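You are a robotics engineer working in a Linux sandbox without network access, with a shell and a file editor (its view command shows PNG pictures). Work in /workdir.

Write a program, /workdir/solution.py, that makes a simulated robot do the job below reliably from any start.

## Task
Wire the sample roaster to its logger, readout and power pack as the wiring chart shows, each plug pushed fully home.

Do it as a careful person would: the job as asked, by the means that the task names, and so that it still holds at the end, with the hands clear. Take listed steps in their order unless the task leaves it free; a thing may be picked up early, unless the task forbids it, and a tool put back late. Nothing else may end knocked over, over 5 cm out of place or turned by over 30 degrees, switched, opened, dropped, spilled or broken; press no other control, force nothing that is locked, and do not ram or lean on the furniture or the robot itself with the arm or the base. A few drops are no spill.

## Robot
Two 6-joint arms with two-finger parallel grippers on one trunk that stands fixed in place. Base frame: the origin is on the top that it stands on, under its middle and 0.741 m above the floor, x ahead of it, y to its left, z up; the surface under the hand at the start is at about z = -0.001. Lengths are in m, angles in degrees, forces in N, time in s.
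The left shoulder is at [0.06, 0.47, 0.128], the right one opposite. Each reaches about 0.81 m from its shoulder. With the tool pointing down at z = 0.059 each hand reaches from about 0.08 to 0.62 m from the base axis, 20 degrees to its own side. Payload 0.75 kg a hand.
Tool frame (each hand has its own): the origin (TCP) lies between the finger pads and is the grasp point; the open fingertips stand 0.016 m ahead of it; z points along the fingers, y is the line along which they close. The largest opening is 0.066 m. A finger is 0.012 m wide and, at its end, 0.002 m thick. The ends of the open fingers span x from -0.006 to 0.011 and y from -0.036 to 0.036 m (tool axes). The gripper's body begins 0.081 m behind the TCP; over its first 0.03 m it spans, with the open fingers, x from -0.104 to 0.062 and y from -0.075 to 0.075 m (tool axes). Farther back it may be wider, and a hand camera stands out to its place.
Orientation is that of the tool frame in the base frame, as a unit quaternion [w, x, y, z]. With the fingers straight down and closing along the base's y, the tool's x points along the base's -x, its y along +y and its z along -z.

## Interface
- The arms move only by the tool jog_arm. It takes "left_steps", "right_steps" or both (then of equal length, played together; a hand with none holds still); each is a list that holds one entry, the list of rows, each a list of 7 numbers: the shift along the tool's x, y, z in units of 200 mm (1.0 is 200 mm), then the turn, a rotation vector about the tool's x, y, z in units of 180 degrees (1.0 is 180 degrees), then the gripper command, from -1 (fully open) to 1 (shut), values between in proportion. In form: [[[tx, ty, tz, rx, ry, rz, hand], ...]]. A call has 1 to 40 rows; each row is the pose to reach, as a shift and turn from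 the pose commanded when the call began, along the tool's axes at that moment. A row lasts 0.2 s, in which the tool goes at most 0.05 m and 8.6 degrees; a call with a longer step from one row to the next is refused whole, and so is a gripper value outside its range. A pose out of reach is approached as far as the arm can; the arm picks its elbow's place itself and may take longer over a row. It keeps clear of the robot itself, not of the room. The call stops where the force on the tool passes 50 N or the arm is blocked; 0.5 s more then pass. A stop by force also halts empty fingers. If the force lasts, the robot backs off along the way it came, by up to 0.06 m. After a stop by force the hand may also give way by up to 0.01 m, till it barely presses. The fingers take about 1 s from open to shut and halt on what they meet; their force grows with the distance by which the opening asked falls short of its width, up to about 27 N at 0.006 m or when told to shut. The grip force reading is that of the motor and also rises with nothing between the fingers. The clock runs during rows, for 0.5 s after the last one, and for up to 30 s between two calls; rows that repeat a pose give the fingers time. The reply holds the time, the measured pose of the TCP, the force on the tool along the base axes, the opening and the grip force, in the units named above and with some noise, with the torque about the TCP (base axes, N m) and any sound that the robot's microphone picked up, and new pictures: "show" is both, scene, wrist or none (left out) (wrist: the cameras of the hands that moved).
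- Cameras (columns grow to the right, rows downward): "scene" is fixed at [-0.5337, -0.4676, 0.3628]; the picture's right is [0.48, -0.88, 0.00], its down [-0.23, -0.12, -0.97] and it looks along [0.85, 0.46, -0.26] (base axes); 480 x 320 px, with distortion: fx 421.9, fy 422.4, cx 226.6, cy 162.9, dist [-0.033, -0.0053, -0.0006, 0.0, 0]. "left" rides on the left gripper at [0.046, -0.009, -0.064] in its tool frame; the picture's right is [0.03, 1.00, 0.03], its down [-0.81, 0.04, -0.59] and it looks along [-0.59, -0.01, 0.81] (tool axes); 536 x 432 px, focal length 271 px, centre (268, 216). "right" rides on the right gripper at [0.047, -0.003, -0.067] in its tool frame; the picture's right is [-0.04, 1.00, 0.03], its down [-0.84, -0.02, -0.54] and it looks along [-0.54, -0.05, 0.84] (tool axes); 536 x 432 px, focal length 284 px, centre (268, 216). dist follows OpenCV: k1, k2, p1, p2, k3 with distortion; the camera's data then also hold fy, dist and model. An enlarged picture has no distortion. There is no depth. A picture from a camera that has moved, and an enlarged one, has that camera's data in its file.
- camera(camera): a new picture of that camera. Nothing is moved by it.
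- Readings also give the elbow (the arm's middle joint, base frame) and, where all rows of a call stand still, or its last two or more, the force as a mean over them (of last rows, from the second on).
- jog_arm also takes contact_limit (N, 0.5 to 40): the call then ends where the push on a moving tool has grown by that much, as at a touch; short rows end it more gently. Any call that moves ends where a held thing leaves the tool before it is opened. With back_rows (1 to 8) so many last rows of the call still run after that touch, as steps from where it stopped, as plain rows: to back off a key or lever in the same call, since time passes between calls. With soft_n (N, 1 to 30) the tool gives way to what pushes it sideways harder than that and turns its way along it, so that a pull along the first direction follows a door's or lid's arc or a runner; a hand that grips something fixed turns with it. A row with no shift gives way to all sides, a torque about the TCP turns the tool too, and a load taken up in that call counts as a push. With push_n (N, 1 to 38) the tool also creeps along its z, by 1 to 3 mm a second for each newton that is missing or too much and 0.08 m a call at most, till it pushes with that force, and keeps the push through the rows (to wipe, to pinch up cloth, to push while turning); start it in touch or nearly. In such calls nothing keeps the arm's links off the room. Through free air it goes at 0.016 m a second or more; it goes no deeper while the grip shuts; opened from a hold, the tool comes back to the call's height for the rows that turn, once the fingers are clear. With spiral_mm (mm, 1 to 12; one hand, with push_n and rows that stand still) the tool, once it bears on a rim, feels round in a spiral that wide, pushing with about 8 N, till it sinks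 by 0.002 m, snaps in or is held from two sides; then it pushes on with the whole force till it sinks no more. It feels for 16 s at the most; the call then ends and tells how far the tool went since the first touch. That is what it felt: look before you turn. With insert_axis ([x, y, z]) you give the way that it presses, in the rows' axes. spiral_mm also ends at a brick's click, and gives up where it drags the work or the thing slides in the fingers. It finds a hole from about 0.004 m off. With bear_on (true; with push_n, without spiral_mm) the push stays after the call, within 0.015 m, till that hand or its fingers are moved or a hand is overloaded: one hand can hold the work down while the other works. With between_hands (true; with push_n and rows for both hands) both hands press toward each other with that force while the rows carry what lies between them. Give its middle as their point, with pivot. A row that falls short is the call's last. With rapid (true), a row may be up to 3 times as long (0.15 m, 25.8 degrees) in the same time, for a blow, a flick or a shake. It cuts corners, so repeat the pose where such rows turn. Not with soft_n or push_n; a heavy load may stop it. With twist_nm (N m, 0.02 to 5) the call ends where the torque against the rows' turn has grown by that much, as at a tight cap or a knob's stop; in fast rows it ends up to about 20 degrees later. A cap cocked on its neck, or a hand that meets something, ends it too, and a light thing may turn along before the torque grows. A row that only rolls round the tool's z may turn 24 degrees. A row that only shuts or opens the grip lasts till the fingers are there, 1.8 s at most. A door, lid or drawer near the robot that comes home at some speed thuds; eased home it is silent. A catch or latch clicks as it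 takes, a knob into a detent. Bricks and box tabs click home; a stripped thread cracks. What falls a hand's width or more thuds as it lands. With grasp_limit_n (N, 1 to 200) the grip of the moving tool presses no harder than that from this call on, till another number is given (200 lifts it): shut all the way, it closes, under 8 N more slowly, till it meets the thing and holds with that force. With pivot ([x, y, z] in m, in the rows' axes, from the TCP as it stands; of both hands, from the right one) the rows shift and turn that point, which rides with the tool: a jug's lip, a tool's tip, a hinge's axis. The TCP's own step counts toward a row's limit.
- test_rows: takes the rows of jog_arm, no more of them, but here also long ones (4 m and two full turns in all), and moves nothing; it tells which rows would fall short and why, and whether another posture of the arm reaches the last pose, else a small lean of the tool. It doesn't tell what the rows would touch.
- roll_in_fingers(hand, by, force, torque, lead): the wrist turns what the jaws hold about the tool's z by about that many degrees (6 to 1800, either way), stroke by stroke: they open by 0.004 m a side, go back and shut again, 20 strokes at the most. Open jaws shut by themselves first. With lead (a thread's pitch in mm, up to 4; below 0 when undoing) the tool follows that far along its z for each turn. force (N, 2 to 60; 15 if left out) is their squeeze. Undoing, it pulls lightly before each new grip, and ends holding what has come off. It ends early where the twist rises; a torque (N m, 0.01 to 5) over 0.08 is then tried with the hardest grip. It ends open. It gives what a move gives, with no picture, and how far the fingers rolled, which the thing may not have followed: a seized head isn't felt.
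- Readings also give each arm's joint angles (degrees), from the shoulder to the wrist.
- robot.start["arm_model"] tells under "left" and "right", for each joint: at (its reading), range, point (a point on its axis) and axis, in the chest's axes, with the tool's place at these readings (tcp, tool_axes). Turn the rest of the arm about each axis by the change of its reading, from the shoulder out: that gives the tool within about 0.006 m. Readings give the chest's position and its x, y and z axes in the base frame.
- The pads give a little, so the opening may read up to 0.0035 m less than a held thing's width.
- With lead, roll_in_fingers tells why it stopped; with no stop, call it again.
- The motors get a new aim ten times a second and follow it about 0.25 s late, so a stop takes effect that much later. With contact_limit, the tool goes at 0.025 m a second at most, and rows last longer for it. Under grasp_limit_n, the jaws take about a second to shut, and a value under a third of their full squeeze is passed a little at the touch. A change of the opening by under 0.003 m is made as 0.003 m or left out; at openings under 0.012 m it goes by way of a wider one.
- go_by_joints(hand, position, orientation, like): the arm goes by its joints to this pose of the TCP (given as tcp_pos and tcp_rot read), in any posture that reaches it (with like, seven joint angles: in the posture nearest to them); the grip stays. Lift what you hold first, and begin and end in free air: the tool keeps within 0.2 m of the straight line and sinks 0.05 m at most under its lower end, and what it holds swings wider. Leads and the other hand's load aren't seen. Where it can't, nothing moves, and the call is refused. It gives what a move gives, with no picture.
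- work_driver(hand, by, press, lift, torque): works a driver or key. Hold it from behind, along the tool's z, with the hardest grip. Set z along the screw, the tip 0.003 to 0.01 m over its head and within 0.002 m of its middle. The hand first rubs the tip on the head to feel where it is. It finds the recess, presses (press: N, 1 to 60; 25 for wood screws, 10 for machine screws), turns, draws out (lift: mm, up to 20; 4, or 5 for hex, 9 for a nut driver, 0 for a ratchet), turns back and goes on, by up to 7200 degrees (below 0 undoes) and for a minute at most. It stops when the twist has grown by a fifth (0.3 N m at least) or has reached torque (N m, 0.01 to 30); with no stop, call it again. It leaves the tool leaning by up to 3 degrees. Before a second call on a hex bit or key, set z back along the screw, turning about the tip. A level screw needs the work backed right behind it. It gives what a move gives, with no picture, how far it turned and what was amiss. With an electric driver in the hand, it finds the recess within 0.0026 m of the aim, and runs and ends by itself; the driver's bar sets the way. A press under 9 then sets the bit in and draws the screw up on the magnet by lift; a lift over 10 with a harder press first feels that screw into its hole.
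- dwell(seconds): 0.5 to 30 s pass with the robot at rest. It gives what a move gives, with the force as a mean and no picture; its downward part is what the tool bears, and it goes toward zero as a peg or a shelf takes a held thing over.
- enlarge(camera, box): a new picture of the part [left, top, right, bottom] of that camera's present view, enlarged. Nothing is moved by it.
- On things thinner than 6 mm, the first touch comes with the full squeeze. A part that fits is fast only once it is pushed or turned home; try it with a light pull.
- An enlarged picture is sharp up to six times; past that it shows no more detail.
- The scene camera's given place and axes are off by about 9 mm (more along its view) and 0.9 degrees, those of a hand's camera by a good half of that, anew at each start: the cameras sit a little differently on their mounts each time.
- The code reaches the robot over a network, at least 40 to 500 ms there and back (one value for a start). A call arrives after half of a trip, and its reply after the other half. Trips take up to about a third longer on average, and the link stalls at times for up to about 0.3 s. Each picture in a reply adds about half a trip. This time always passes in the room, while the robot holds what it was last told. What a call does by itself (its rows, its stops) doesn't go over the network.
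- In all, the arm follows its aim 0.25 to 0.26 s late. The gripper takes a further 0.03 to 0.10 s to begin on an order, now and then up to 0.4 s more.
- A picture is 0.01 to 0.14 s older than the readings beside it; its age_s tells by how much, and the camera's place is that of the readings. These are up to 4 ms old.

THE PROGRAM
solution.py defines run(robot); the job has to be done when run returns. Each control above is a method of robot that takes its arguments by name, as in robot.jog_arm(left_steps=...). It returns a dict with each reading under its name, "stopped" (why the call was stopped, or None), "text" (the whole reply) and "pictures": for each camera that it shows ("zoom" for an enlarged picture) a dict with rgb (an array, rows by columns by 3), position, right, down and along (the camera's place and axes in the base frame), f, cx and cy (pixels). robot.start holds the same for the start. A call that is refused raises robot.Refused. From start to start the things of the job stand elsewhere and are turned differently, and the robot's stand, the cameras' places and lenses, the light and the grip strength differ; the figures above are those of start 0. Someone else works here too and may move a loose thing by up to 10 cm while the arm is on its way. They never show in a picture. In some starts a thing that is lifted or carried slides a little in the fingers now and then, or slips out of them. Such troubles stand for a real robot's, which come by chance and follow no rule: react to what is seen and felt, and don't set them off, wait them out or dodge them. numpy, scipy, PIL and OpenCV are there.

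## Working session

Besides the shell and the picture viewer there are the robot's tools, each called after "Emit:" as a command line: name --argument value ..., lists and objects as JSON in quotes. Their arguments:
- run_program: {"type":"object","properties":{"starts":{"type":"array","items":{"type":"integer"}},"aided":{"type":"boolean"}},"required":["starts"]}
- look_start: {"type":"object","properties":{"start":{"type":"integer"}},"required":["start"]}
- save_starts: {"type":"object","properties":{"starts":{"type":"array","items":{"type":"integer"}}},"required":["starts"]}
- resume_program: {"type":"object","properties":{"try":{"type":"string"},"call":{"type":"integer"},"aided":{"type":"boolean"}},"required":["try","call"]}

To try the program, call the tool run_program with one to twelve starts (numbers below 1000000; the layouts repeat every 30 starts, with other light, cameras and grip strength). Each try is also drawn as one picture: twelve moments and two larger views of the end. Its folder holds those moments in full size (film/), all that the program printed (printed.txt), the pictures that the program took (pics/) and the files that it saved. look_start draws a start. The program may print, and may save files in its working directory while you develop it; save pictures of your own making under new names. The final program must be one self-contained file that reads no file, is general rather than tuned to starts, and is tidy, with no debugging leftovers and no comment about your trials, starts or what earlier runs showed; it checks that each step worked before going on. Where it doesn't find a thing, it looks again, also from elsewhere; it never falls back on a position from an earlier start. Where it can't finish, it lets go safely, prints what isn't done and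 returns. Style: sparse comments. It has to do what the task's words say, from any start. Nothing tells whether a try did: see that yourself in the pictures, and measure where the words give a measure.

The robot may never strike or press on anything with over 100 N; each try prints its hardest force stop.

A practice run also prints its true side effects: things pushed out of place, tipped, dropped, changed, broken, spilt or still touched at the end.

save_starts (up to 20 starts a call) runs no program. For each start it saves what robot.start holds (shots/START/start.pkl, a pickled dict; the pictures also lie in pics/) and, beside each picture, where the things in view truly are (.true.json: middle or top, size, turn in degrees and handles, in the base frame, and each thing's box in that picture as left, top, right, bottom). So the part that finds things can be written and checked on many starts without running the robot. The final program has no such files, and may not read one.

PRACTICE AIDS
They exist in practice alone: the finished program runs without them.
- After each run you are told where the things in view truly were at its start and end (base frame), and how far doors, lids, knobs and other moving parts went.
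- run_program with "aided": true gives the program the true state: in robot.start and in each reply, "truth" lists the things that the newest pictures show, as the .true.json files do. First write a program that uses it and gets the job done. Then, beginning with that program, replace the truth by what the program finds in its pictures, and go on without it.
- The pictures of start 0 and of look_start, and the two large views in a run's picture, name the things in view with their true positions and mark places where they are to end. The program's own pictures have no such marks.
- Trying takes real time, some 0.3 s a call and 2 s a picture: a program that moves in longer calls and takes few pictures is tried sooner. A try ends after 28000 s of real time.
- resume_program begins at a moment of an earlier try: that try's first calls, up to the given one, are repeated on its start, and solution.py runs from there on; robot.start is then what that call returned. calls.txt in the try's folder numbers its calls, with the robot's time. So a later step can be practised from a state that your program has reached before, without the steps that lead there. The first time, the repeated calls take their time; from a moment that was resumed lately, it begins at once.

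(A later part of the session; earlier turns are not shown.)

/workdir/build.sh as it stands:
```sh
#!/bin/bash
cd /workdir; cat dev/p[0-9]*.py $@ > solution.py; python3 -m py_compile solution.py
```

```bash
cd /workdir && cat dev/p7_job.py dev/zdev.py
```

```text
# ---------------------------------------------------------------- the job

STRADDLE = 0.025
# Where to try next, round the seen middle of a mouth, when the pin does not find it.
FEELING = np.array([[0, 0], [0, 0], [0, -0.8], [0, 0.8], [0.9, 0], [-0.9, 0], [0, -1.7], [0, 1.7]]) / 1000


def grip_pose(lean, shift, reverse=False):
    """The tool in the frame of the plug that it holds."""
    tool = tool_pose((0, 0, 0), 180 * reverse, lean)
    return shifted(tool, [shift, 0, 0.0008] - apply(tool, FINGERTIP))


class Wiring:
    def __init__(self, work, bench):
        self.work, self.bench = work, bench
        self.held = None
        self.tried = []
        self.setbacks = {socket: 0 for socket in work.sockets}

    # ------------------------------------------------------------ planning

    def empty_sockets(self, colour):
        return [socket for socket in self.work.sockets if socket.colour == colour and not socket.filled]

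    def tip(self, socket):
        return np.array([(BODY[0] + PIN_LENGTH[socket.kind]) * self.bench.scale, 0, 0])

    def aim(self, socket, held, depth, aside=(0, 0)):
        """The tool's pose with the tip of the held plug that deep in the socket."""
        roll = np.arctan2(-held[1, 2], held[1, 1])
        held = rolled(held, -np.pi * np.round(roll / np.pi) if socket.kind == 'usb' else -roll)
        return socket.frame @ pose(place=[depth, *aside] - self.tip(socket)) @ inverse(held)

    def can_seat(self, arm, held, socket, margin):
        far, home = self.aim(socket, held, -0.022), self.aim(socket, held, PIN_LENGTH[socket.kind] + margin)
        return (abs(home[2, 1]) < 0.3 and -0.1 < home[:3, 2] @ self.work.ahead < 0.75
                and arm.solve(far) is not None and self.work.admits(arm, home, STRADDLE, 0.001))

    def arm_for(self, socket):
        return max(self.work.arms, key=lambda arm: sum(
            self.can_seat(arm, inverse(grip_pose(lean, -0.004)), socket, 0.003) for lean in range(10, 45, 5)))

    def next_pair(self):
        """The plug nearest to the instruments first, unless its socket hangs over another plug."""
        pairs = []
        for plug in self.bench.plugs:
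            sockets = self.empty_sockets(plug.colour)
            if not sockets:
                continue
            x, y, _ = self.work.local(plug.place)
            others = [self.work.local(other.place) for other in self.bench.plugs if other is not plug]
            mates = [self.work.local(other.place)[1] for other in self.bench.loose(plug.colour) if other is not plug]
            socket = sockets[0 if (y > np.mean(mates) if mates else plug.frame[1, 0] > 0) else -1]
            below = sum(other[0] > -0.09 and abs(other[1] - self.work.local(socket.place)[1]) < 0.05 for other in others)
            pairs.append((-x + 0.1 * below + 0.04 * self.setbacks[socket], plug, socket))
        if not pairs:
            self.bench.mistakes = []
            raise Trouble('no plug is found for the sockets that are left')
        return min(pairs, key=lambda pair: pair[0])[1:]

    def cover(self, plug, rear, front, inner, outer):
        """How much of two strips along the plug is taken up by other leads."""
        x, y = np.mgrid[rear:front:0.001, inner:outer:0.001].reshape(2, -1)
        marks = self.bench.marks_at(apply(plug.upright(), np.c_[np.r_[x, x], np.r_[y, -y], np.zeros(2 * len(x))]))
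        return np.mean((marks > 0) & (marks != COLOURS.index(plug.colour) + 1))

    def choose_grip(self, plug, socket):
        """The best arm and grip, by preference one that also suits the socket; None if there is none."""
        tried = [choice for colour, place, choice in self.tried
                 if colour == plug.colour and norm(place - plug.place) < 0.015]
        options = []
        for shift in (0, -0.004, 0.003, -0.008, 0.008):
            hindrance = (6 * self.cover(plug, shift - 0.008, shift + 0.007, 0, 0.007)
                         + 1.2 * self.cover(plug, shift - 0.008, shift + 0.007, 0.008, 0.016))
            for arm, lean, reverse in itertools.product(self.work.arms, (30, 25, 35, 20, 40, 15, 10, 0, -15), (0, 1)):
                tool = plug.upright() @ grip_pose(lean, shift, reverse)
                if (tool[2, 0] < -0.72 or arm.solve(shifted(tool, 0.04 * UP)) is None
                        or not self.work.admits(arm, tool, STRADDLE, 0.003)):
                    continue
                direct = not reverse and self.can_seat(arm, inverse(tool) @ plug.frame, socket, 0.003)
                again = sum((arm is other[0]) * (0.3 + 0.3 * (abs(lean - other[1]) < 8)) + 0.3 * (shift == other[2])
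                            for other in tried)
                options.append((hindrance + abs(lean - 29) / 80 + abs(shift) * 25 + (not direct) + 0.2 * reverse + again,
                                (arm, lean, shift, reverse)))
        cost, choice = min(options, key=lambda option: option[0], default=(np.inf, None))
        log('grip', round(cost, 2), choice and (choice[0].name, *choice[1:]))
        if cost > 2.6:
            self.tried = [entry for entry in self.tried if entry[0] != plug.colour]
            return None
        self.tried.append((plug.colour, plug.place, choice))
        return choice[0], grip_pose(*choice[1:])

    # ------------------------------------------------------------ handling

    def take(self, plug, arm, grip):
        bench, views = self.bench, []
        for height in (0.04, 0.014):
            hover = shifted(plug.upright() @ grip, height * UP)
            if views:
                arm.go(hover, step=0.01, opening=STRADDLE)
            else:
                self.work.travel(arm, hover, 0.032)
            views.append(arm.look(plug.place, 0.07))
            spread = np.array([0.003, 0.003, 0.002, 0.1, 0.1, 0.06, 0.003 if len(bench.scales) > 2 else 0.03])
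            frame, scale, share = fit_plug(views, plug.frame, bench.scale, spread)
            log('  hover', ((frame - plug.frame)[:3, 3] * 1000).round(1), frame[2, :3].round(2), round(scale, 3), round(share, 2), 'z', round((frame[2, 3] - self.work.level) * 1000, 1))
            keep('hover', views[-1:], plug=frame, scale=scale, first=plug.frame)
            if share < 0.5 or not self.work.admits(arm, Plug(plug.colour, frame).upright() @ grip, STRADDLE, 0.0005):
                raise Trouble(f'the {plug.colour} plug does not lie as it seemed to')
            plug.frame = frame
        if share > 0.85:
            bench.scales.append(scale)
        tool, axes = plug.upright() @ grip, plug.upright()[:3, :3].T
        self.settle(arm, shifted(tool, 0.012 * UP), axes * [[0.4], [0.7], [0.25]])
        arm.go(tool, step=0.005)
        miss = self.settle(arm, tool, axes * [[0.4], [0.6], [1]])
        if miss > 0.003:
            raise Trouble(f'the fingers do not get down beside the {plug.colour} plug')
        arm.set_fingers(0)
        spare = arm.width - 2 * BODY[2 if plug.on_edge else 1] * bench.scale
        log('  shut', round(miss * 1000, 1), round(spare * 1000, 1))
        if not -0.0036 < spare < 0.0007:
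            raise Trouble(f'the fingers do not hold the {plug.colour} plug alone')
        self.held = inverse(arm.tool()) @ plug.frame
        if self.cover(plug, 0, 0.03, 0, 0.008) > 0.02 or self.work.local(apply(plug.frame, [0.03, 0, 0]))[0] > -0.01:
            drawn = shifted(tool, 0.003 * UP - 0.03 * unit(plug.frame[:3, 0] * [1, 1, 0]))
            if self.work.admits(arm, drawn, arm.width, 0.002):
                arm.go(drawn, step=0.01)
        bench.plugs.remove(plug)

    def settle(self, arm, target, weights):
        for count in range(5):
            miss = norm(weights @ (apply(target, FINGERTIP) - apply(arm.tool(), FINGERTIP)))
            if miss < 0.0012 or count == 4:
                log('    settle', count, round(miss * 1000, 1))
                return miss
            arm.nudge(target, FINGERTIP, weights)

    def see_held(self, arm):
        """Measures how the plug sits in the fingers."""
        if arm.width < 0.008:
            raise Trouble('the plug has slipped out')
        view, fits = arm.look(apply(arm.tool() @ self.held, [0.005, 0, 0]), 0.058), []
        for shift, pitch in ((0, 0), (0, 0.35), (0, -0.35), (-0.006, 0), (0.006, 0)):
            start = pose(turn([0, pitch, 0]), FINGERTIP) @ shifted(self.held, shift * self.held[:3, 0] - FINGERTIP)
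            fits.append(fit_plug([view], start, self.bench.scale, np.array([0.003, 0.002, 0.003, 0.06, 0.15, 0.1, 1e-4]),
                                 0.004, [view.tool]))
            if fits[-1][2] > 0.85:
                break
        held, _, share = max(fits, key=lambda fit: fit[2])
        log('  held', (held[:3, 3] * 1000).round(1), np.degrees(turn_vector(self.held[:3, :3].T @ held[:3, :3])).round(1), round(share, 2), len(fits))
        keep('held', [view], plug=view.tool @ held, scale=self.bench.scale, first=view.tool @ self.held)
        if share < 0.55:
            raise Trouble('the plug does not sit well in the fingers')
        self.held = held
        return view

    def carry(self, arm, goal, back):
        """Turns the plug early on its way, so that the slack of its lead goes away from the instruments."""
        work, start, ways = self.work, arm.tool(), []
        for height, away in ((0.075, back), (0.085, 0.15)):
            first, last = work.raised(arm, start, height, away), work.raised(arm, goal, height, away)
            turned = work.raised(arm, pose(goal[:3, :3], (0.7 * first + 0.3 * last)[:3, 3]), height, away)
            ways += [[work.raised(arm, start, 0.045, -1), first, *middle, last, work.raised(arm, goal, height, -1), goal]
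                     for middle in ([turned], [])]
        work.take_way(arm, ways, arm.width, 0.025)

    def let_go(self, arm):
        self.held = None
        arm.set_fingers(STRADDLE, 2)
        tool = arm.tool()
        ways = [[self.work.raised(arm, shifted(tool, 0.04 * way), 0, -1)] for way in (unit(UP - tool[:3, 2]), UP)]
        self.work.take_way(arm, ways, STRADDLE, 0.015)

    def lay_down(self, arm, colour, socket):
        """Lays the held plug on a free spot from where it can be taken to its socket."""
        work, bench = self.work, self.bench
        now = arm.tool() @ self.held
        roll = np.arctan2(-self.held[1, 2], self.held[1, 1])
        square = rolled(self.held, -roll)
        square = rolled(square, np.pi * (square[2, 2] > 0))
        tip_over = socket.kind == 'usb' and abs(np.sin(roll)) > 0.7
        anchors = [other.place for other in work.sockets if other.colour == colour and other.filled]
        patch = np.c_[np.mgrid[-0.025:0.035:0.002, -0.025:0.025:0.002].reshape(2, -1).T, np.zeros(30 * 25)]
        spots, yaw = [], (heading(now[:3, 0]) - work.yaw + 180) % 360 - 180
        for x, y, part in itertools.product(np.arange(-0.08, -0.3, -0.025), np.arange(-0.24, 0.25, 0.03), (1, 0.6, 0.3, 0)):
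            place = apply(work.fronts, [x, work.local(now[:3, 3])[1] + y, work.level + BODY[2] * bench.scale])
            spot = level_pose(place, work.yaw + part * yaw)
            if all(norm(place - anchor) < max(0.24, norm(now[:3, 3] - anchor) - 0.04) for anchor in anchors):
                spots.append((norm(place - now[:3, 3]) + 0.5 * norm(place - socket.place) + abs(part * yaw) / 2500
                              + 2 * np.mean(~np.isin(bench.marks_at(apply(spot, patch)), (0, COLOURS.index(colour) + 1))), spot))
        grips = [(taker, grip_pose(lean, -0.002)) for taker in work.arms for lean in (15, 25, 30, 35)
                 if self.can_seat(taker, inverse(grip_pose(lean, -0.002)), socket, 0.003)]
        for _, spot in sorted(spots, key=lambda entry: entry[0]):
            for tilt in (0.8, -0.8) if tip_over else (0,):
                tool = shifted(rolled(spot, tilt), (0.014 if tilt else 0.002) * UP) @ inverse(square)
                if work.admits(arm, tool, STRADDLE, 0.01) and any(
                        all(work.admits(taker, shifted(spot @ level_pose((0, 0, 0), swing) @ grip, lift * UP), STRADDLE, 0.008)
                            for swing, lift in ((20, 0.05), (-20, 0.05), (0, 0))) for taker, grip in grips):
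                    log('lay down', spot[:3, 3], round(heading(spot[:3, 0])))
                    self.carry(arm, tool, 0.07)
                    self.let_go(arm)
                    bench.plugs.append(Plug(colour, spot))
                    return
        raise Trouble(f'there is no free spot for the {colour} plug')

    def rake(self, plug):
        """Draws a plug that cannot be gripped away from the instruments, with the heels of the fingertips."""
        work, heel = self.work, np.array([0.008, 0, 0.0165])
        top = plug.place[2] + BODY[1 if plug.on_edge else 2] * self.bench.scale
        arms = sorted(work.arms, key=lambda arm: norm(arm.points[0] - plug.place))
        for beyond, aside, arm, lean in itertools.product(np.arange(0.018, -0.008, -0.002), (0, -20, 20), arms, (24, 30, 18)):
            tool = tool_pose((0, 0, 0), work.yaw + aside * arm.side, lean)
            place = np.r_[(plug.place + beyond * work.ahead)[:2], top - (0.007 if beyond > 0.011 else 0.0035)]
            tool = shifted(tool, place - apply(tool, heel))
            over, end = shifted(tool, 0.016 * UP), shifted(tool, -(0.05 + max(beyond - 0.01, 0)) * work.ahead)
            if all(work.admits(arm, each, 0.012, 0.002) for each in (tool, over, end)):
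                log('rake', round(beyond, 3), aside, arm.name, lean)
                work.travel(arm, shifted(over, 0.015 * UP - 0.012 * work.ahead), 0.012)
                arm.go(over, step=0.008)
                self.settle(arm, over, work.fronts[:3, :3].T * [[1], [0.4], [0.4]])
                arm.go(tool, step=0.004)
                log('  down', (work.fronts[:3, :3].T @ (arm.tool() - tool)[:3, 3] * 1000).round(1))
                arm.go(end, step=0.008)
                log('  end', (work.fronts[:3, :3].T @ (arm.tool() - end)[:3, 3] * 1000).round(1))
                arm.go(work.raised(arm, end, 0.06, -1), step=0.015)
                plug.frame = shifted(plug.frame, -0.02 * work.ahead)
                return
        raise Trouble(f'no hand can get at the {plug.colour} plug')

    def insert(self, arm, socket):
        axes, pin = socket.frame[:3, :3].T, PIN_LENGTH[socket.kind] * self.bench.scale

        def where():
            return apply(inverse(socket.frame) @ arm.tool() @ self.held, self.tip(socket))

        self.carry(arm, self.aim(socket, self.held, -0.022, (0, -0.002)), 0.1)
        for count, aside in enumerate(FEELING):
            if count % 3 == 0:
                if count:
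                    arm.go(self.aim(socket, self.held, -0.022, (0, -0.002)), step=0.006)
                mouth = socket.sight(self.see_held(arm))
                log('  sight', None if mouth is None else (apply(inverse(socket.frame), mouth) * 1000).round(2))
                if mouth is not None:
                    socket.frame[:3, 3] = mouth
                if not self.can_seat(arm, self.held, socket, 0.0005):
                    raise Trouble('the plug has slid too far in the fingers')
            tip = apply(self.held, self.tip(socket))
            arm.go(self.aim(socket, self.held, -0.004, aside), step=0.005)
            log('    before', (where() * 1000).round(1))
            for _ in range(5):
                if norm(where()[1:] - aside) < 0.0006 and where()[0] > -0.004:
                    break
                arm.nudge(self.aim(socket, self.held, -0.001, aside), tip, axes * [[0.3], [1], [1]])
                log('    nudge', (where() * 1000).round(1))
            arm.nudge(self.aim(socket, self.held, 0.004, aside), tip, axes)
            log('    advance', (where() * 1000).round(1))
            for force in (5, 18, 28, 36):
                depth, *off = where()
                if norm(off - aside) > 0.0022 or force > 5 and depth < 0.003:
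                    break
                reply = arm.press(force * axes[0], tip, np.clip(pin - depth, 0, 0.004))
                log('    press', force, (where() * 1000).round(1))
                if 'snap' in reply['text'] or 'click' in reply['text']:
                    return
            else:
                return
        raise Trouble(f'the {socket.colour} plug does not go in')

    def seated_gap(self, arm, socket):
        """How far the socket's plug stands off its front, or None if no plug is seen there."""
        scale = self.bench.scale
        view, fits = arm.look(apply(socket.frame, [-0.016, 0, 0]), 0.06), []
        for roll, gap in itertools.product((0, np.pi / 2), (0, 0.005)):
            start = rolled(socket.frame @ pose(place=[-BODY[0] * scale - gap, 0, 0]), roll)
            fits.append(fit_plug([view], start, scale, np.array([0.004, 1e-4, 1e-4, 0.15, 0.01, 0.01, 0.01]), 0.003))
            if fits[-1][2] > 0.85:
                break
        frame, _, share = max(fits, key=lambda fit: fit[2])
        face = apply(frame, [BODY[0] * scale, 0, 0])
        gap = -apply(inverse(socket.frame), view.onto(view.project(face), socket.place, UP))[0]
        log('  gap', socket.colour, round(gap * 1000, 1), round(share, 2), (apply(inverse(socket.frame), face) * 1000).round(1))
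        keep('seated', [view], plug=frame, scale=scale)
        return gap if share > 0.5 else None

    # ------------------------------------------------------------ the whole

    def serve(self, plug, socket):
        """One go at getting this plug into this socket, or at least to a better place."""
        plug = self.bench.inspect(plug, self.arm_for(socket), (0, -25, 25)[self.setbacks[socket] % 3])
        choice = self.choose_grip(plug, socket)
        if choice is None:
            return self.rake(plug)
        arm, grip = choice
        self.take(plug, arm, grip)
        if not self.can_seat(arm, self.held, socket, 0.0005) or grip[0, 0] > 0:
            return self.lay_down(arm, plug.colour, socket)
        self.insert(arm, socket)
        self.let_go(arm)
        gap = self.seated_gap(arm, socket)
        socket.filled = gap is not None

    def recover(self, socket):
        arm = self.work.busy
        if arm is None:
            return
        if self.held is not None:
            self.bench.last_seen[socket.colour] = arm.tool()[:3, 3]
            if arm.width > 0.002:
                arm.go(self.work.raised(arm, arm.tool(), 0, 0.06), step=0.008)
                return self.lay_down(arm, socket.colour, socket)
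        if self.work.local(arm.tool()[:3, 3])[2] < 0.07:
            self.let_go(arm)
        self.held = None

    def wire(self):
        for _ in range(30):
            if all(socket.filled for socket in self.work.sockets):
                break
            socket = None
            try:
                self.bench.search({colour: len(self.empty_sockets(colour)) for colour in COLOURS})
                plug, socket = self.next_pair()
                log('== next', plug.colour, self.work.sockets.index(socket))
                self.serve(plug, socket)
            except Trouble as trouble:
                log('!! trouble', trouble)
                if socket:
                    self.setbacks[socket] += 1
                self.recover(socket)
        log('RESULT', ''.join('+' if s.filled else '-' for s in self.work.sockets))
        for y in (0.12, -0.08, -0.3): self.bench.look_down(self.work.sockets[3].place + y * self.work.fronts[:3, 1] - 0.06 * self.work.ahead, self.work.arms[y < 0])
        self.work.retire()


def run(robot):
    work, views = survey([Arm(robot, name) for name in ('left', 'right')])
    Wiring(work, Bench(work, views)).wire()


class Spy:
    def __init__(s, r): s.r = r; s.start = r.start; s.Refused = r.Refused; s.truth = None
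    def __getattr__(s, n):
        def call(**k):
            o = getattr(s.r, n)(**k)
            if o.get('pictures'): s.truth = o.get('truth')
            if n == 'jog_arm':
                x = [x for x in o['text'].split('\n') if not x.startswith(('left_', 'right_', 'chest', 't:', 'left joints', 'right joints'))]
                if x: log('   ~', o['t'], x)
            return o
        return call
_look = Arm.look
def _spy_look(s, *a, **k):
    v = _look(s, *a, **k); v.truth = getattr(s.robot, 'truth', None); return v
Arm.look = _spy_look
_run = run
def run(robot):
    keep('start', start=robot.start); _run(Spy(robot))
_survey = survey
def survey(arms):
    import glob, os
    st = arms[0].robot.start
    key = '/workdir/tmp/cache/%.4f_%.4f_%.2f.pkl' % (st['left_tcp_pos'][0], st['right_tcp_pos'][1], st['pictures']['left']['f'])
    if not os.path.exists(key):
        out = _survey(arms)
        D = {}
        with open('data.pkl', 'rb') as f:
            while f.peek(1):
                t, v, d = pickle.load(f); D[t] = v, d
        try: pickle.dump(D, open(key, 'wb'))
        except OSError as e: log(e)
        return out
    D = pickle.load(open(key, 'rb'))
    for a, (o, m) in zip(arms, D['cal'][1]['cal']): a.offset, a.mount = o, m
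    keep('cal', **D['cal'][1])
    V = {k: [unpack(x, arms) for x in D[k][0]] for k in ('far', 'above', 'near', 'reading')}
    for a in arms: a.go(parked(a))
    return interpret(arms, D['cal'][1]['points'], V['near'], V['reading'] + V['far']), V['above']
```

```bash
cd /workdir && cat dev/p2_calib.py dev/p3_panel.py
```

```text
# ---------------------------------------------------------------- self-calibration

def features(view):
    sift = cv2.SIFT_create(1200, contrastThreshold=0.025, enable_precise_upscale=True)
    keys, codes = sift.detectAndCompute(cv2.cvtColor(view.rgb, cv2.COLOR_RGB2GRAY), view.clear(0.004))
    if codes is None:
        return np.zeros((0, 2)), np.zeros((0, 128), np.float32)
    flat = (np.array([key.pt for key in keys]) + 0.5 - view.centre) / view.f
    return flat, np.sqrt(codes / np.maximum(codes.sum(1, keepdims=True), 1))


def feature_tracks(views):
    """Lists of (view number, place in its picture), one for each point seen three times or more."""
    found, links = [features(view) for view in views], []
    for i, j in itertools.combinations(range(len(views)), 2):
        if min(len(found[i][0]), len(found[j][0])) < 15:
            continue
        apart = np.sqrt(np.maximum(2 - 2 * found[i][1] @ found[j][1].T, 0))
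        best, two = apart.argmin(1), np.partition(apart, 1, axis=1)
        a = np.flatnonzero((two[:, 0] < 0.72 * two[:, 1]) & (apart.argmin(0)[best] == np.arange(len(best))))
        b = best[a]
        ray_a, ray_b = (views[k].rays(views[k].centre + views[k].f * found[k][0][n]) for k, n in ((i, a), (j, b)))
        base = views[j].place - views[i].place
        plausible = np.abs(np.cross(ray_a, ray_b) @ base) < 0.15 * norm(base) + 0.01
        a, b = a[plausible], b[plausible]
        if len(a) < 12:
            continue
        agree = cv2.findEssentialMat(found[i][0][a], found[j][0][b], np.eye(3), cv2.RANSAC, 0.999, 0.0025)[1]
        if agree is not None and agree.sum() >= 12:
            links += [(apart[m, n], (i, m), (j, n)) for m, n, good in zip(a, b, agree.ravel()) if good]
    groups = {}
    for _, a, b in sorted(links):
        first, second = groups.setdefault(a, dict([a])), groups.setdefault(b, dict([b]))
        if not first.keys() & second.keys():
            first.update(second)
            groups.update((member, first) for member in second.items())
    tracks = {id(group): group for group in groups.values() if len(group) >= 3}
    return [[(i, found[i][0][n]) for i, n in group.items()] for group in tracks.values()]


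def calibrate(arms, views):
    """Bundle adjustment of the joints' offsets and the cameras' mounts. Returns the points that fit well."""
    tracks = feature_tracks(views)
    if len(tracks) < 40:
        raise Trouble('too little is in view to calibrate the hands')
    of_view = np.array([i for track in tracks for i, _ in track])
    of_point = np.array([k for k, track in enumerate(tracks) for _ in track])
    flat = np.array([place for track in tracks for _, place in track])
    count, size = len(tracks), 24 + 6 * len(views)

    def per_point(values):
        total = np.zeros((count,) + values.shape[1:])
        np.add.at(total, of_point, values)
        return total

    poses = np.array([view.pose for view in views])[of_view]
    rays = unit(np.einsum('nij,nj->ni', poses[:, :3, :3], np.c_[flat, np.ones(len(flat))]))
    across = np.eye(3) - 0.995 * rays[:, :, None] * rays[:, None, :]
    pulls = across @ (poses[:, :3, 3] + 0.35 * rays)[:, :, None]
    points = np.linalg.solve(per_point(across), per_point(pulls))[:, :, 0]
    spread = np.r_[np.tile([0.02] * 3 + [0.05] * 3 + [0.005] * 3 + [0.007] * 3, 2),
                   np.tile([0.00012] * 3 + [0.0003] * 3, len(views))]
    values = np.zeros(size)
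    for k, arm in enumerate(arms):
        values[12 * k:12 * k + 12] = np.r_[arm.offset, (arm.mount - arm.given_mount)[:3, 3],
                                           turn_vector(arm.mount[:3, :3] @ arm.given_mount[:3, :3].T)]
    for step in range(26):
        motion, poses = np.zeros((len(views), 6, size)), []
        for i, view in enumerate(views):
            first, own = 12 * arms.index(view.arm), slice(24 + 6 * i, 30 + 6 * i)
            motion[i, :, first:first + 6] = view.arm.jacobian(view.q + view.arm.offset, view.place)
            motion[i, :, first + 6:first + 12] = np.kron(np.eye(2), view.tool[:3, :3])
            motion[i, :, own] = np.eye(6)
            poses.append(pose(turn(values[own][3:]) @ view.pose[:3, :3], view.place + values[own][:3]))
        poses, motion = np.array(poses)[of_view], motion.reshape(-1, size)
        arrow = points[of_point] - poses[:, :3, 3]
        seen = np.einsum('nji,nj->ni', poses[:, :3, :3], arrow)
        depth = np.maximum(seen[:, 2:], 0.03)
        miss = (seen[:, :2] / depth - flat) * 300
        weight = 1 / (0.4 * np.sqrt(1 + (norm(miss) / max(0.5, 25 * 0.72 ** step)) ** 2))
        lens = np.concatenate([np.tile(np.eye(2), (len(flat), 1, 1)), -(seen[:, :2] / depth)[:, :, None]], 2)
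        by_point = lens @ poses[:, :3, :3].transpose(0, 2, 1) * (300 * weight / depth[:, 0])[:, None, None]
        by_view = np.concatenate([-by_point, np.cross(by_point, arrow[:, None])], 2)
        pull = (miss * weight[:, None])[:, :, None]
        view_normal, view_pull = np.zeros((len(views), 6, len(views), 6)), np.zeros((len(views), 6))
        for i in range(len(views)):
            rows = by_view[of_view == i].reshape(-1, 6)
            view_normal[i, :, i], view_pull[i] = rows.T @ rows, rows.T @ pull[of_view == i].ravel()
        coupling = np.zeros((count, len(views), 6, 3))
        coupling[of_point, of_view] = by_view.transpose(0, 2, 1) @ by_point
        coupling = coupling.reshape(count, -1, 3)
        looseness = np.linalg.inv(per_point(by_point.transpose(0, 2, 1) @ by_point) + np.eye(3) * 1e4 * 0.7 ** step)
        point_pull = per_point(by_point.transpose(0, 2, 1) @ pull)
        carried = coupling @ looseness
        normal = view_normal.reshape(len(motion), -1) - np.tensordot(carried, coupling, ((0, 2), (0, 2)))
        # A view that was taken off its read pose lets go of it.
        stray = np.r_[np.zeros(24), np.repeat(((values / spread)[24:].reshape(-1, 6) ** 2).sum(1), 6)]
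        prior = 1 / spread ** 2 / (1 + stray / 20 * (step > 15))
        change = -np.linalg.solve(motion.T @ normal @ motion + np.diag(prior),
                                  motion.T @ (view_pull.ravel() - (carried @ point_pull).sum(0)[:, 0]) + prior * values)
        values += change
        points -= (looseness @ (point_pull + ((motion @ change) @ coupling)[:, :, None]))[:, :, 0]
        for arm, own in zip(arms, values[:24].reshape(2, 12)):
            arm.offset = own[:6].copy()
            arm.mount = pose(turn(own[9:]) @ arm.given_mount[:3, :3], arm.given_mount[:3, 3] + own[6:9])
        for view in views:
            view.update()
    if np.median(norm(miss)) > 0.8:
        raise Trouble('the pictures do not agree with each other')
    sure = (per_point((norm(miss) < 0.8) * 1.0) >= 3) & (np.trace(looseness, axis1=1, axis2=2) < 0.004 ** 2)
    log('calibrate', len(views), count, np.median(norm(miss)), (norm(miss) < 0.8).mean(), sure.sum(), 'stray', np.sqrt(stray[24::6]).round(1))
    for own in values[:24].reshape(2, 12): log('  ', np.degrees(own[:6]).round(2), (own[6:9] * 1000).round(1), np.degrees(own[9:]).round(2))
    return points[sure]


def best_plane(points, tolerance, upright=False):
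    """A frame in the plane that holds most points (x away from the robot, y to the left), and those points."""
    if len(points) < 15:
        raise Trouble('the chart or the instruments are not in view')
    keep = [1, 1, 0] if upright else [1, 1, 1]
    a, b, c = points[np.random.default_rng(0).integers(len(points), size=(3, 400))]
    normals = unit(np.cross(b - a, UP if upright else c - a))
    near = (np.abs(normals @ points.T - (normals * a).sum(1)[:, None]) < tolerance) & (np.abs(normals[:, :1]) > 0.5)
    inside = near[near.sum(1).argmax()]
    if inside.sum() < 12:
        raise Trouble('the chart or the instruments are not in view')
    for _ in range(3):
        middle = points[inside].mean(0)
        offsets = (points[inside] - middle) * keep
        normal = np.linalg.eigh(offsets.T @ offsets + np.diag(1e3 * (1 - np.array(keep))))[1][:, 0]
        inside = np.abs((points - middle) @ normal) < tolerance
    normal = normal * np.sign(normal[0])
    left = unit(np.cross(UP, normal))
    return pose(np.c_[normal, left, np.cross(normal, left)], middle * keep), points[inside]


def chart_and_fronts(points):
    chart = best_plane(points[points[:, 2] > 0.09], 0.003)
    ahead = apply(inverse(chart[0]), points)[:, 0] < -0.03
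    return chart, best_plane(points[ahead & (points[:, 2] < 0.06)], 0.0025, upright=True)


def watch_pose(arm, target, yaw, dip, distance, drop=0.0):
    """A tool pose whose camera sees target from that way, drop degrees below the picture's middle."""
    along = arm.mount[:3, 2]
    tool = tool_pose((0, 0, 0), yaw, 90 - dip + drop - np.degrees(np.arctan2(-along[0], along[2])))
    ray = turn(UP * np.radians(yaw)) @ [np.cos(np.radians(dip)), 0, -np.sin(np.radians(dip))]
    return shifted(tool, target - distance * ray - apply(tool, arm.mount[:3, 3]))


# ---------------------------------------------------------------- sockets and chart

COLOURS = ('red', 'yellow', 'green', 'blue', 'white')
# Width and height of the dark mouth of each kind of socket.
MOUTHS = {'jack': (0.0048, 0.0048), 'barrel': (0.0068, 0.0068), 'usb': (0.0135, 0.006)}


def plane_grid(frame, left, right, top, bottom, step):
    y, z = np.meshgrid(np.arange(left, right, -step), np.arange(top, bottom, -step))
    return apply(frame, np.dstack([np.zeros_like(y), y, z]))


def mosaic(views, grid):
    """The plane of a grid as the nearest and squarest views show it, and where any of them does."""
    normal = unit(np.cross(grid[0, 1] - grid[0, 0], grid[1, 0] - grid[0, 0]))
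    total, weights = np.zeros(grid.shape), np.zeros(grid.shape[:2])
    for view in views:
        pixels, arrow = view.project(grid), grid - view.place
        free = cv2.erode(view.clear(0.003), disc(2), borderValue=0)
        weight = sample(free, pixels) * (np.abs(arrow @ normal) / norm(arrow) ** 2) ** 8
        total += sample(view.rgb, pixels) * weight[..., None]
        weights += weight
    return (total / np.maximum(weights, 1e-30)[..., None]).astype(np.float32), weights > 0


def colour_classes(rgb):
    """Index into COLOURS for white-balanced colours."""
    hue, saturation, _ = cv2.split(cv2.cvtColor(np.float32(rgb), cv2.COLOR_RGB2HSV))
    return np.where(saturation < 0.3, 4, np.digitize(hue, [22, 75, 180, 290]) % 4)


def word_image(ink, low, high):
    """The letters between low and high pixels tall, cut out and brought to one size."""
    marks = (ink > np.mean(np.percentile(ink, [30, 97]))).astype(np.uint8)
    boxes = [(x, y, x + w, y + h) for x, y, w, h, area in cv2.connectedComponentsWithStats(marks)[2][1:]
             if low < h < high and area > 0.2 * w * h and w > 0.12 * h and 0 < x and x + w < ink.shape[1]]
    if not boxes:
        return None
    boxes = np.array(boxes)
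    top, bottom = np.median(boxes[:, [1, 3]], axis=0).astype(int)
    word = cv2.resize(ink[top:bottom, boxes[:, 0].min():boxes[:, 2].max()], (72, 24), interpolation=cv2.INTER_AREA)
    word = cv2.GaussianBlur(word, (0, 0), 1.2).ravel()
    return unit(word - word.mean())


def mouth_template(kind, step):
    y, z = np.meshgrid(*(np.arange(-n, n + 1) * step for n in (round(0.009 / step), round(0.0062 / step))))
    wide, high = np.array(MOUTHS[kind]) / 2
    outside = np.maximum(np.abs(y) - wide, np.abs(z) - high) if kind == 'usb' else np.hypot(y, z) - wide
    return np.tanh(outside / 0.0005).astype(np.float32)


class Socket:
    """frame: the middle of the mouth, with x going in."""

    def __init__(self, frame, kind):
        self.frame, self.kind = frame, kind
        self.word = self.colour = None
        self.filled = False

    @property
    def place(self):
        return self.frame[:3, 3]

    def sight(self, view, reach=0.005):
        """Where the mouth appears to lie in the socket's plane, or None if it is hidden."""
        step = 0.0002
        grid = plane_grid(self.frame, 0.009 + reach, -0.009 - reach, 0.0062 + reach, -0.0062 - reach, step)
        pixels, template = view.project(grid), mouth_template(self.kind, step)
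        match = cv2.matchTemplate(sample(view.rgb, pixels).mean(2, dtype=np.float32), template, cv2.TM_CCOEFF_NORMED)
        free = cv2.matchTemplate(np.float32(sample(view.clear(0.0005), pixels)), np.ones_like(template), cv2.TM_CCORR)
        if match.max() < 0.8 or free.flat[match.argmax()] < 0.95 * template.size:
            return None
        row, column = np.array(ndimage.center_of_mass(np.maximum(match - match.max() + 0.05, 0))) + np.array(template.shape) // 2
        return grid[0, 0] + row * (grid[1, 0] - grid[0, 0]) + column * (grid[0, 1] - grid[0, 0])


def find_sockets(views, fronts):
    step = 0.0005
    grid = plane_grid(fronts, 0.6, -0.6, 0.065, 0.0, step)
    grey = mosaic(views, grid)[0].mean(2)
    hits = []
    for kind in MOUTHS:
        template = mouth_template(kind, step)
        match = cv2.matchTemplate(grey, template, cv2.TM_CCOEFF_NORMED)
        for row, column in np.argwhere((match > 0.75) & (match == ndimage.maximum_filter(match, 21))):
            hits.append((match[row, column], kind, grid[row + len(template) // 2, column + template.shape[1] // 2]))
    sockets = []
    for _, kind, place in sorted(hits, key=lambda hit: -hit[0]):
        if any(norm(place - other.place) < 0.025 for other in sockets):
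            continue
        socket = Socket(pose(fronts[:3, :3], place), kind)
        sights = [(view.place, socket.sight(view)) for view in views if norm(view.place - place) < 0.3]
        sights = np.array([sight for sight in sights if sight[1] is not None])
        if len(sights) >= 2:
            socket.frame[:3, 3] = meet(sights[:, 0], unit(sights[:, 1] - sights[:, 0]))
            label, seen = mosaic(views, plane_grid(socket.frame, 0.022, -0.022, 0.0255, 0.009, 0.0003))
            label = label.mean(2)
            ground = np.median(np.r_[label[:, :4], label[:, -4:]])
            socket.word = word_image(label if label.mean() > ground else -label, 22, 54)
            if seen.mean() > 0.97 and socket.word is not None:
                sockets.append(socket)
    level = np.median([socket.place[2] for socket in sockets] or [0])
    return sorted((socket for socket in sockets if abs(socket.place[2] - level) < 0.005),
                  key=lambda socket: -socket.place @ fronts[:3, 1])


def read_chart(views, chart):
    """One (colour, left word, right word) for each line of the chart."""
    step = 0.0005
    grid = plane_grid(chart, 0.28, -0.28, 0.22, -0.18, step)
    sheet = np.zeros(grid.shape, np.float32)
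    best = np.zeros(grid.shape[:2])
    for view in views:
        part, seen = mosaic([view], grid)
        paper = cv2.resize(cv2.morphologyEx(cv2.blur(part, (5, 5))[::4, ::4], cv2.MORPH_CLOSE, disc(9)), part.shape[1::-1])
        arrow = grid - view.place
        merit = cv2.erode(seen.astype(np.uint8), disc(5)) * np.abs(arrow @ chart[:3, 0]) / norm(arrow) ** 2
        sheet[merit > best] = (part / np.maximum(paper, 1))[merit > best]
        best = np.maximum(best, merit)
    # A line is drawn as two blocks of the lead's colour with a bar between them.
    marked = ((sheet.min(2) < 0.82) & (best > 0)).astype(np.uint8)
    bars = cv2.morphologyEx(marked, cv2.MORPH_OPEN, np.ones((7, 61), np.uint8))
    bars |= cv2.morphologyEx(marked, cv2.MORPH_OPEN, np.ones((21, 21), np.uint8))
    _, labels, boxes, _ = cv2.connectedComponentsWithStats(bars)
    lines = []
    for number, (x, y, w, h, _) in enumerate(boxes):
        if 0.09 < w * step < 0.2 and 0.01 < h * step < 0.025 and x > 0.9 * w:
            colour = COLOURS[colour_classes(np.median(sheet[labels == number], axis=0)[None, None])[0, 0]]
            ink = 1 - sheet[max(y - h // 2, 0):y + h + h // 2].mean(2)
            words = [word_image(ink[:, a:b], 0.9 * h, 1.9 * h)
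                     for a, b in ((x - int(0.85 * w), x - 8), (x + w + 8, x + int(1.85 * w)))]
            if all(word is not None for word in words):
                lines.append((colour, *words))
    read_chart.sheet = sheet, bars
    return lines


def assign(lines, sockets):
    """Gives each socket its lead's colour by matching the chart's words with the sockets' labels."""
    if sorted(line[0] for line in lines) != sorted(COLOURS):
        raise Trouble('the wiring chart could not be read')
    if len(sockets) < 2 * len(lines):
        raise Trouble('not all of the sockets were found')
    likeness = np.array([[word @ socket.word for socket in sockets] for line in lines for word in line[1:]])
    words, chosen = linear_sum_assignment(-likeness)
    log('assign', likeness[words, chosen].round(2), chosen)
    ends = [sockets[k] for k in chosen]
    if likeness[words, chosen].min() < 0.6 or any(a.kind != b.kind for a, b in zip(ends[::2], ends[1::2])):
        raise Trouble('the chart and the labels do not match')
    for k, socket in enumerate(ends):
        socket.colour = lines[k // 2][0]
    assign.likeness = likeness
    return [socket for socket in sockets if socket in ends]
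```

```bash
cd /workdir && cat dev/p4_plugs.py dev/devlib.py tmp/show.py mont.py && ./build.sh dev/zdev.py
```

```text
# ---------------------------------------------------------------- plugs and leads

# A plug's frame lies in the middle of its body, with x toward the tip.
BODY = np.array([0.01416, 0.008, 0.00616])
ROUNDING = 0.0016
PIN_LENGTH = {'jack': 0.013, 'barrel': 0.009, 'usb': 0.009}
CORNERS = np.array(list(itertools.product((-1, 1), repeat=3)), float)
RELIEF = np.array([[-0.014, 0.0035], [-0.024, 0.0025]])


def outline(view, frame, scale):
    """Points on the plug's skeleton (its frame) that make up its silhouette, their radii and outward normals."""
    corners = CORNERS * (BODY - ROUNDING)
    pixels = view.project(apply(frame, corners * scale))
    hull = cv2.convexHull(pixels.astype(np.float32), returnPoints=False).ravel()
    per_metre = scale * view.f / ((frame[:3, 3] - view.place) @ view.pose[:3, 2])
    root, end = view.project(apply(frame, np.outer(RELIEF[:, 0], [scale, 0, 0])))
    back = unit(end - root)
    across = np.array([-back[1], back[0]])
    result = []
    for a, b in zip(hull, np.roll(hull, -1)):
        along = unit(pixels[b] - pixels[a])
        normal = np.array([along[1], -along[0]])
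        normal *= np.sign(normal @ (pixels[a] - pixels.mean(0)))
        for part in np.linspace(0.02, 0.98, 2 + int(norm(pixels[b] - pixels[a]) / per_metre / 0.0009)):
            off = pixels[a] + part * (pixels[b] - pixels[a]) + normal * ROUNDING * per_metre - root
            if abs(off @ across) > 0.0043 * per_metre or off @ back < -0.002 * per_metre:
                result.append((*(corners[a] + part * (corners[b] - corners[a])), ROUNDING, *normal))
    for part, side in itertools.product(np.linspace(0.1, 0.95, 8), (1, -1)):
        x, radius = RELIEF[0] + part * (RELIEF[1] - RELIEF[0])
        place = root + part * (end - root) + side * across * radius * per_metre
        if cv2.pointPolygonTest(pixels[hull].astype(np.float32), tuple(place), True) < -0.002 * per_metre:
            result.append((x, 0, 0, radius, *(side * across)))
    result = np.array(result)
    return result[:, :3], result[:, 3], result[:, 4:], per_metre


def outline_pixels(view, frame, scale, points, radii, normals):
    places = apply(frame, points * scale)
    return view.project(places) + normals * (radii * scale * view.f / ((places - view.place) @ view.pose[:3, 2]))[:, None]


def plug_likeness(view, frame, scale, free):
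    """For each pixel, how much more its colour is found within the expected silhouette than round it."""
    *edge, per_metre = outline(view, frame, scale)
    body = np.zeros(free.shape, np.uint8)
    cv2.fillConvexPoly(body, cv2.convexHull(outline_pixels(view, frame, scale, *edge).astype(np.int32)), 1)
    depth = (cv2.distanceTransform(body, cv2.DIST_L2, 3) - cv2.distanceTransform(1 - body, cv2.DIST_L2, 3)) / per_metre
    red, green, blue = cv2.split(np.log(cv2.GaussianBlur(view.rgb, (0, 0), 0.7) + np.float32(12)))
    bins = [np.clip(value, 0, 47).astype(int) for value in
            (24 + (red - green) * 13, 24 + (blue - green) * 10, (np.maximum(green, np.maximum(red, blue)) - 2.6) * 15)]
    inside, outside = np.zeros((2, 48, 48, 48))
    for counts, region in ((inside, (depth > 0.0008) & (free > 0)), (outside, (depth < -0.001) & (depth > -0.012))):
        np.add.at(counts, tuple(value[region] for value in bins), 1 / max(region.sum(), 1))
    inside, outside = ndimage.gaussian_filter(inside, 1.2), ndimage.gaussian_filter(outside, 1.2)
    return (inside / (inside + outside + 2e-6))[tuple(bins)].astype(np.float32)


def find_edges(view, likeness, free, frame, scale, reach):
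    """Where the silhouette truly runs, within reach of where the frame puts it."""
    points, radii, normals, per_metre = outline(view, frame, scale)
    pixels = outline_pixels(view, frame, scale, points, radii, normals)
    step = 0.0001
    across = np.arange(-reach - 0.0012, reach + 0.00125, step) * per_metre
    grid = pixels[:, None] + normals[:, None] * across[:, None]
    strips = [grid + normals[:, None, ::-1] * [1, -1] * shift * per_metre for shift in np.linspace(-4e-4, 4e-4, 5)]
    colour, like = (np.mean([sample(image, strip) for strip in strips], axis=0) for image in (view.rgb, likeness))
    contrast = norm(ndimage.gaussian_filter1d(colour, max(1.2, 0.8 / per_metre / step), axis=1, order=1))
    like = ndimage.uniform_filter1d(like, 9, axis=1)
    fall = np.maximum(np.roll(like, 6, 1) - np.roll(like, -6, 1), 0)
    score = (contrast / (contrast.max(1, keepdims=True) + 0.5) * (fall + 0.1))[:, 12:-12]
    best, each = score.argmax(1), np.arange(len(points))
    peak = np.maximum(score - 0.7 * score.max(1, keepdims=True), 1e-9) * (np.abs(np.arange(score.shape[1]) - best[:, None]) < 4)
    found = pixels + normals * (peak @ across[12:-12] / peak.sum(1))[:, None]
    visible = sample(free, (pixels - normals * 0.0012 * per_metre)[None])[0] > 0
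    return points[visible], radii[visible], normals[visible], found[visible], score[each, best][visible], per_metre


def fit_plug(views, frame, scale, spread, reach=0.005, carriers=None):
    """Fits the plug's silhouette. spread: how far shift, turn (own axes) and scale may be from those given.

    With carriers, the frame is relative to one pose for each view. Returns frame, scale and the share that fits.
    """
    carriers = carriers or [np.eye(4)] * len(views)
    frees = [view.clear(0) for view in views]

    def model(values):
        change = values * spread
        return frame @ pose(turn(change[3:6]), change[:3]), scale + change[6]

    def misses(values):
        trial, size = model(values)
        return np.concatenate([((outline_pixels(view, carrier @ trial, size, *edge[:3]) - edge[3]) * edge[2]).sum(1) / edge[5]
                               for view, carrier, edge in zip(views, carriers, edges)])

    values = np.zeros(7)
    for count, part in enumerate((1, 1, 0.6, 0.4, 0.2, 0.1)):
        trial, size = model(values)
        if count % 2 == 0:
            likes = [plug_likeness(view, carrier @ trial, size, free) for view, carrier, free in zip(views, carriers, frees)]
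        within = max(reach * part, 0.0008)
        edges = [find_edges(view, like, free, carrier @ trial, size, within)
                 for view, like, free, carrier in zip(views, likes, frees, carriers)]
        strength = np.concatenate([edge[4] for edge in edges])
        if len(strength) < 15:
            return frame, scale, 0.0
        slope = np.array([(misses(values + 1e-3 * axis) - misses(values)) / 1e-3 for axis in np.eye(7)]).T
        miss, change = misses(values), np.zeros(7)
        for tolerance in within * np.array([1, 0.6, 0.4, 0.3, 0.3, 0.3]):
            weight = np.minimum(strength, 0.5) / (1 + ((miss + slope @ change) / tolerance) ** 2) / (0.4 * within) ** 2
            change = -np.linalg.solve(slope.T * weight @ slope + np.eye(7), slope.T @ (weight * miss) + values)
        values = values + change
    fit_plug.edges = edges
    return (*model(values), float(np.mean((np.abs(misses(values)) < 0.0004) & (strength > 0.12))))


class Top:
    """The bench as one view shows it, from above: a millimetre a cell, rows along x and columns along y."""

    def __init__(self, view, level, white, fronts):
        self.view, self.level = view, level
        self.corner = np.r_[np.round(view.place[:2] - 0.3, 3), level]
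        self.places = self.corner + np.dstack([*np.mgrid[:600, :600], np.zeros((600, 600))]) / 1000
        pixels, arrow = view.project(self.places), self.places - view.place
        free = cv2.erode(view.clear(), disc(2), borderValue=0)
        in_view = np.uint8((sample(free, pixels) > 0) & (-arrow[..., 2] > 0.55 * norm(arrow)))
        self.room = cv2.distanceTransform(np.pad(in_view, 1), cv2.DIST_L2, 3)[1:-1, 1:-1] / 1000
        self.seen = (in_view > 0) & (apply(inverse(fronts), self.places)[..., 0] < -0.002)
        rgb = sample(cv2.GaussianBlur(view.rgb, (0, 0), 0.6), pixels) * self.seen[..., None].astype(np.float32)
        fill = cv2.blur(rgb, (61, 61)) / (cv2.blur(np.float32(self.seen), (61, 61)) + 1e-4)[..., None]
        ground = cv2.medianBlur(np.where(self.seen[..., None], rgb, fill).astype(np.uint8), 55)
        red, green, blue = cv2.split(np.log((rgb + 15) / (ground + np.float32(15))))
        hue, saturation, value = cv2.split(cv2.cvtColor(np.float32(rgb / white), cv2.COLOR_RGB2HSV))
        self.rgb = rgb
        self.leads = dict(zip(COLOURS, self.seen & (value > 35) & np.array([
            ((hue < 18) | (hue > 335)) & (saturation > 0.45) & (red - green > 0.28),
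            (hue > 30) & (hue < 72) & (saturation > 0.45) & (green + 0.4 * np.maximum(green - blue - 0.3, 0) > 0.22),
            (hue > 85) & (hue < 175) & (saturation > 0.28) & (green - red > 0.3),
            (hue > 195) & (hue < 260) & (saturation > 0.33) & (blue - red > 0.4),
            (saturation < 0.33) & (green > 0.22) & (blue > 0.33)])))

    def shows(self, places, margin):
        cells = np.clip(np.round((places - self.corner)[..., :2] * 1000).astype(int), 0, 599)
        return self.room[cells[..., 0], cells[..., 1]] > margin

    def plugs(self, colour):
        """Rough frames of the plugs of this colour, each with how well its shape agrees."""
        mask = self.leads[colour].astype(np.uint8)
        thick = cv2.morphologyEx(cv2.morphologyEx(mask, cv2.MORPH_CLOSE, disc(1)), cv2.MORPH_OPEN, disc(4))
        bulky = cv2.dilate(cv2.erode(mask, disc(12)), disc(16))
        signed = np.pad(np.float32(2.0 * mask - 1) * self.seen, 50)
        found = []
        for column, row in cv2.connectedComponentsWithStats(thick)[3][1:].astype(int):
            middle, trials = self.places[row, column], []
            for yaw in range(0, 360, 8):
                frame, shape = level_pose(middle, yaw), np.zeros((81, 81), np.uint8)
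                for part in (CORNERS * (BODY - 0.0005), CORNERS * [0.008, 0.0018, 0.001] - [0.021, 0, 0]):
                    cells = (self.view.onto(self.view.project(apply(frame, part)), middle, UP) - middle) * 1000 + 40
                    cv2.fillConvexPoly(shape, cv2.convexHull(np.round(cells[:, 1::-1]).astype(np.int32)), 1)
                template = np.float32(1.5 * shape - 0.5 * cv2.dilate(shape, disc(4)))
                match = cv2.matchTemplate(signed[row:row + 101, column:column + 101], template, cv2.TM_CCORR)
                shift = np.array(np.unravel_index(match.argmax(), match.shape)) - 10
                trials.append((match.max() / np.abs(template).sum(), yaw, *shift))
            score, yaw, x, y = max(trials)
            if score > 0.45 and not bulky[row, column]:
                found.append((score, level_pose(middle + [x / 1000, y / 1000, 0], yaw)))
        return found


def paper_colour(views, chart):
    """The colour that white has in these views."""
    sheet, seen = mosaic(views, plane_grid(chart, 0.1, -0.1, 0.07, -0.07, 0.002))
    colours = sheet[seen & (sheet.max(2) < 252)]
    if len(colours) < 100:
        return np.ones(3)
    colours = colours[colours.min(1) >= np.median(colours.min(1))]
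    return np.median(colours / colours.mean(1, keepdims=True), axis=0)
# offline helpers
import pickle, glob, sys, os, json
import numpy as np
np.set_printoptions(precision=4,suppress=True,linewidth=200)
for _f in sorted(glob.glob('/workdir/dev/p[0-9]*.py')): exec(compile(open(_f).read(),_f,'exec'))
class FakeRobot:
    def __init__(s,start): s.start=start
def save(name,rgb): cv2.imwrite('/workdir/tmp/'+name,np.clip(rgb,0,255).astype(np.uint8)[...,::-1] if rgb.ndim==3 else np.clip(rgb,0,255).astype(np.uint8))
def tile(ims,cols,name='m.png',scale=1):
    ims=[np.dstack([i]*3) if i.ndim==2 else i for i in ims]
    ims=[np.clip(i,0,255).astype(np.uint8) for i in ims]
    if scale!=1: ims=[cv2.resize(i,None,fx=scale,fy=scale,interpolation=cv2.INTER_AREA) for i in ims]
    h=max(i.shape[0] for i in ims);w=max(i.shape[1] for i in ims)
    W=np.zeros((h*((len(ims)+cols-1)//cols),w*cols,3),np.uint8)
    for k,i in enumerate(ims): W[k//cols*h:k//cols*h+i.shape[0],k%cols*w:k%cols*w+i.shape[1]]=i
    save(name,W)
def flip(im,text=None):
    im=np.ascontiguousarray(im[::-1,::-1])
    if text is not None: cv2.putText(im,str(text),(4,22),0,0.7,(0,255,255),2)
    return im
LOGFILE=None
def load(run,calibrated=True):
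    if not os.path.isdir(str(run)): run=sorted(glob.glob(f'/workdir/runs/*_start{run}'))[-1]
    R=[]
    with open(run+'/data.pkl','rb') as f:
        while True:
            try: R.append(pickle.load(f))
            except EOFError: break
    st=R[0][2]['start']; arms=[Arm(FakeRobot(st),n) for n in('left','right')]
    for t,v,d in R:
        if t=='cal' and calibrated:
            for a,(o,m) in zip(arms,d['cal']): a.offset,a.mount=o,m
    return arms,[(t,[unpack(x,arms) for x in v],d) for t,v,d in R]
def draw_fit(v,frame,scale,edge=None,kind='jack'):
    im=v.rgb.copy();e=outline(v,frame,scale)
    for p in outline_pixels(v,frame,scale,*e[:3]): cv2.circle(im,tuple(((p-.5)*16).astype(int)),16,(0,255,255),-1,cv2.LINE_AA,4)
    if edge is not None:
        for p,w in zip(edge[3],edge[4]):
            if w>.12: cv2.circle(im,tuple(((p-.5)*16).astype(int)),10,(255,0,255),-1,cv2.LINE_AA,4)
    p=v.project(apply(frame,[(BODY[0]+PIN_LENGTH[kind])*scale,0,0]));cv2.drawMarker(im,tuple(p.astype(int)),(0,255,0),0,8)
    return im
exec(open('/workdir/dev/devlib.py').read())
arms,R=load(sys.argv[1])
tags=sys.argv[2].split(',') if len(sys.argv)>2 and sys.argv[2]!='-' else None
sl=eval('slice(%s)'%sys.argv[3]) if len(sys.argv)>3 else slice(None)
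ims=[]
for k,(t,vs,d) in enumerate(R):
    if tags and t not in tags or not tags and 'plug' not in d: continue
    for v in vs: ims.append((k,t,v,d))
print(len(ims)); ims=ims[sl]
out=[]
for k,t,v,d in ims:
    try: im=draw_fit(v,d['plug'],d['scale'],kind=d.get('kind','jack')) if 'plug' in d else v.rgb
    except Exception as e: im=v.rgb
    out.append(flip(cv2.resize(im,(400,322),interpolation=cv2.INTER_AREA),f'{k} {t}'))
tile(out,4)
import sys
from PIL import Image, ImageDraw
def mont(files,out,cols=3,rot=True,scale=1):
    ims=[Image.open(f).convert('RGB') for f in files]
    ims=[im.rotate(180) if rot and 'scene' not in f else im for im,f in zip(ims,files)]
    ims=[im.resize((int(im.width*scale),int(im.height*scale)),Image.LANCZOS) for im in ims]
    w=max(i.width for i in ims);h=max(i.height for i in ims)
    W=Image.new('RGB',(w*cols,h*((len(ims)+cols-1)//cols)))
    for i,(im,f) in enumerate(zip(ims,files)):
        ImageDraw.Draw(im).text((3,3),f.split('/')[-1],fill=(0,255,255))
        W.paste(im,((i%cols)*w,(i//cols)*h))
    W.save(out)
if __name__=='__main__':
    a=sys.argv[1:]
    rot=True;cols=3;scale=1
    while a[0].startswith('-'):
        if a[0]=='-n': rot=False
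        elif a[0].startswith('-c'): cols=int(a[0][2:])
        elif a[0].startswith('-s'): scale=float(a[0][2:])
        a=a[1:]
    mont(a,'/workdir/tmp/m.png',cols,rot,scale)
```

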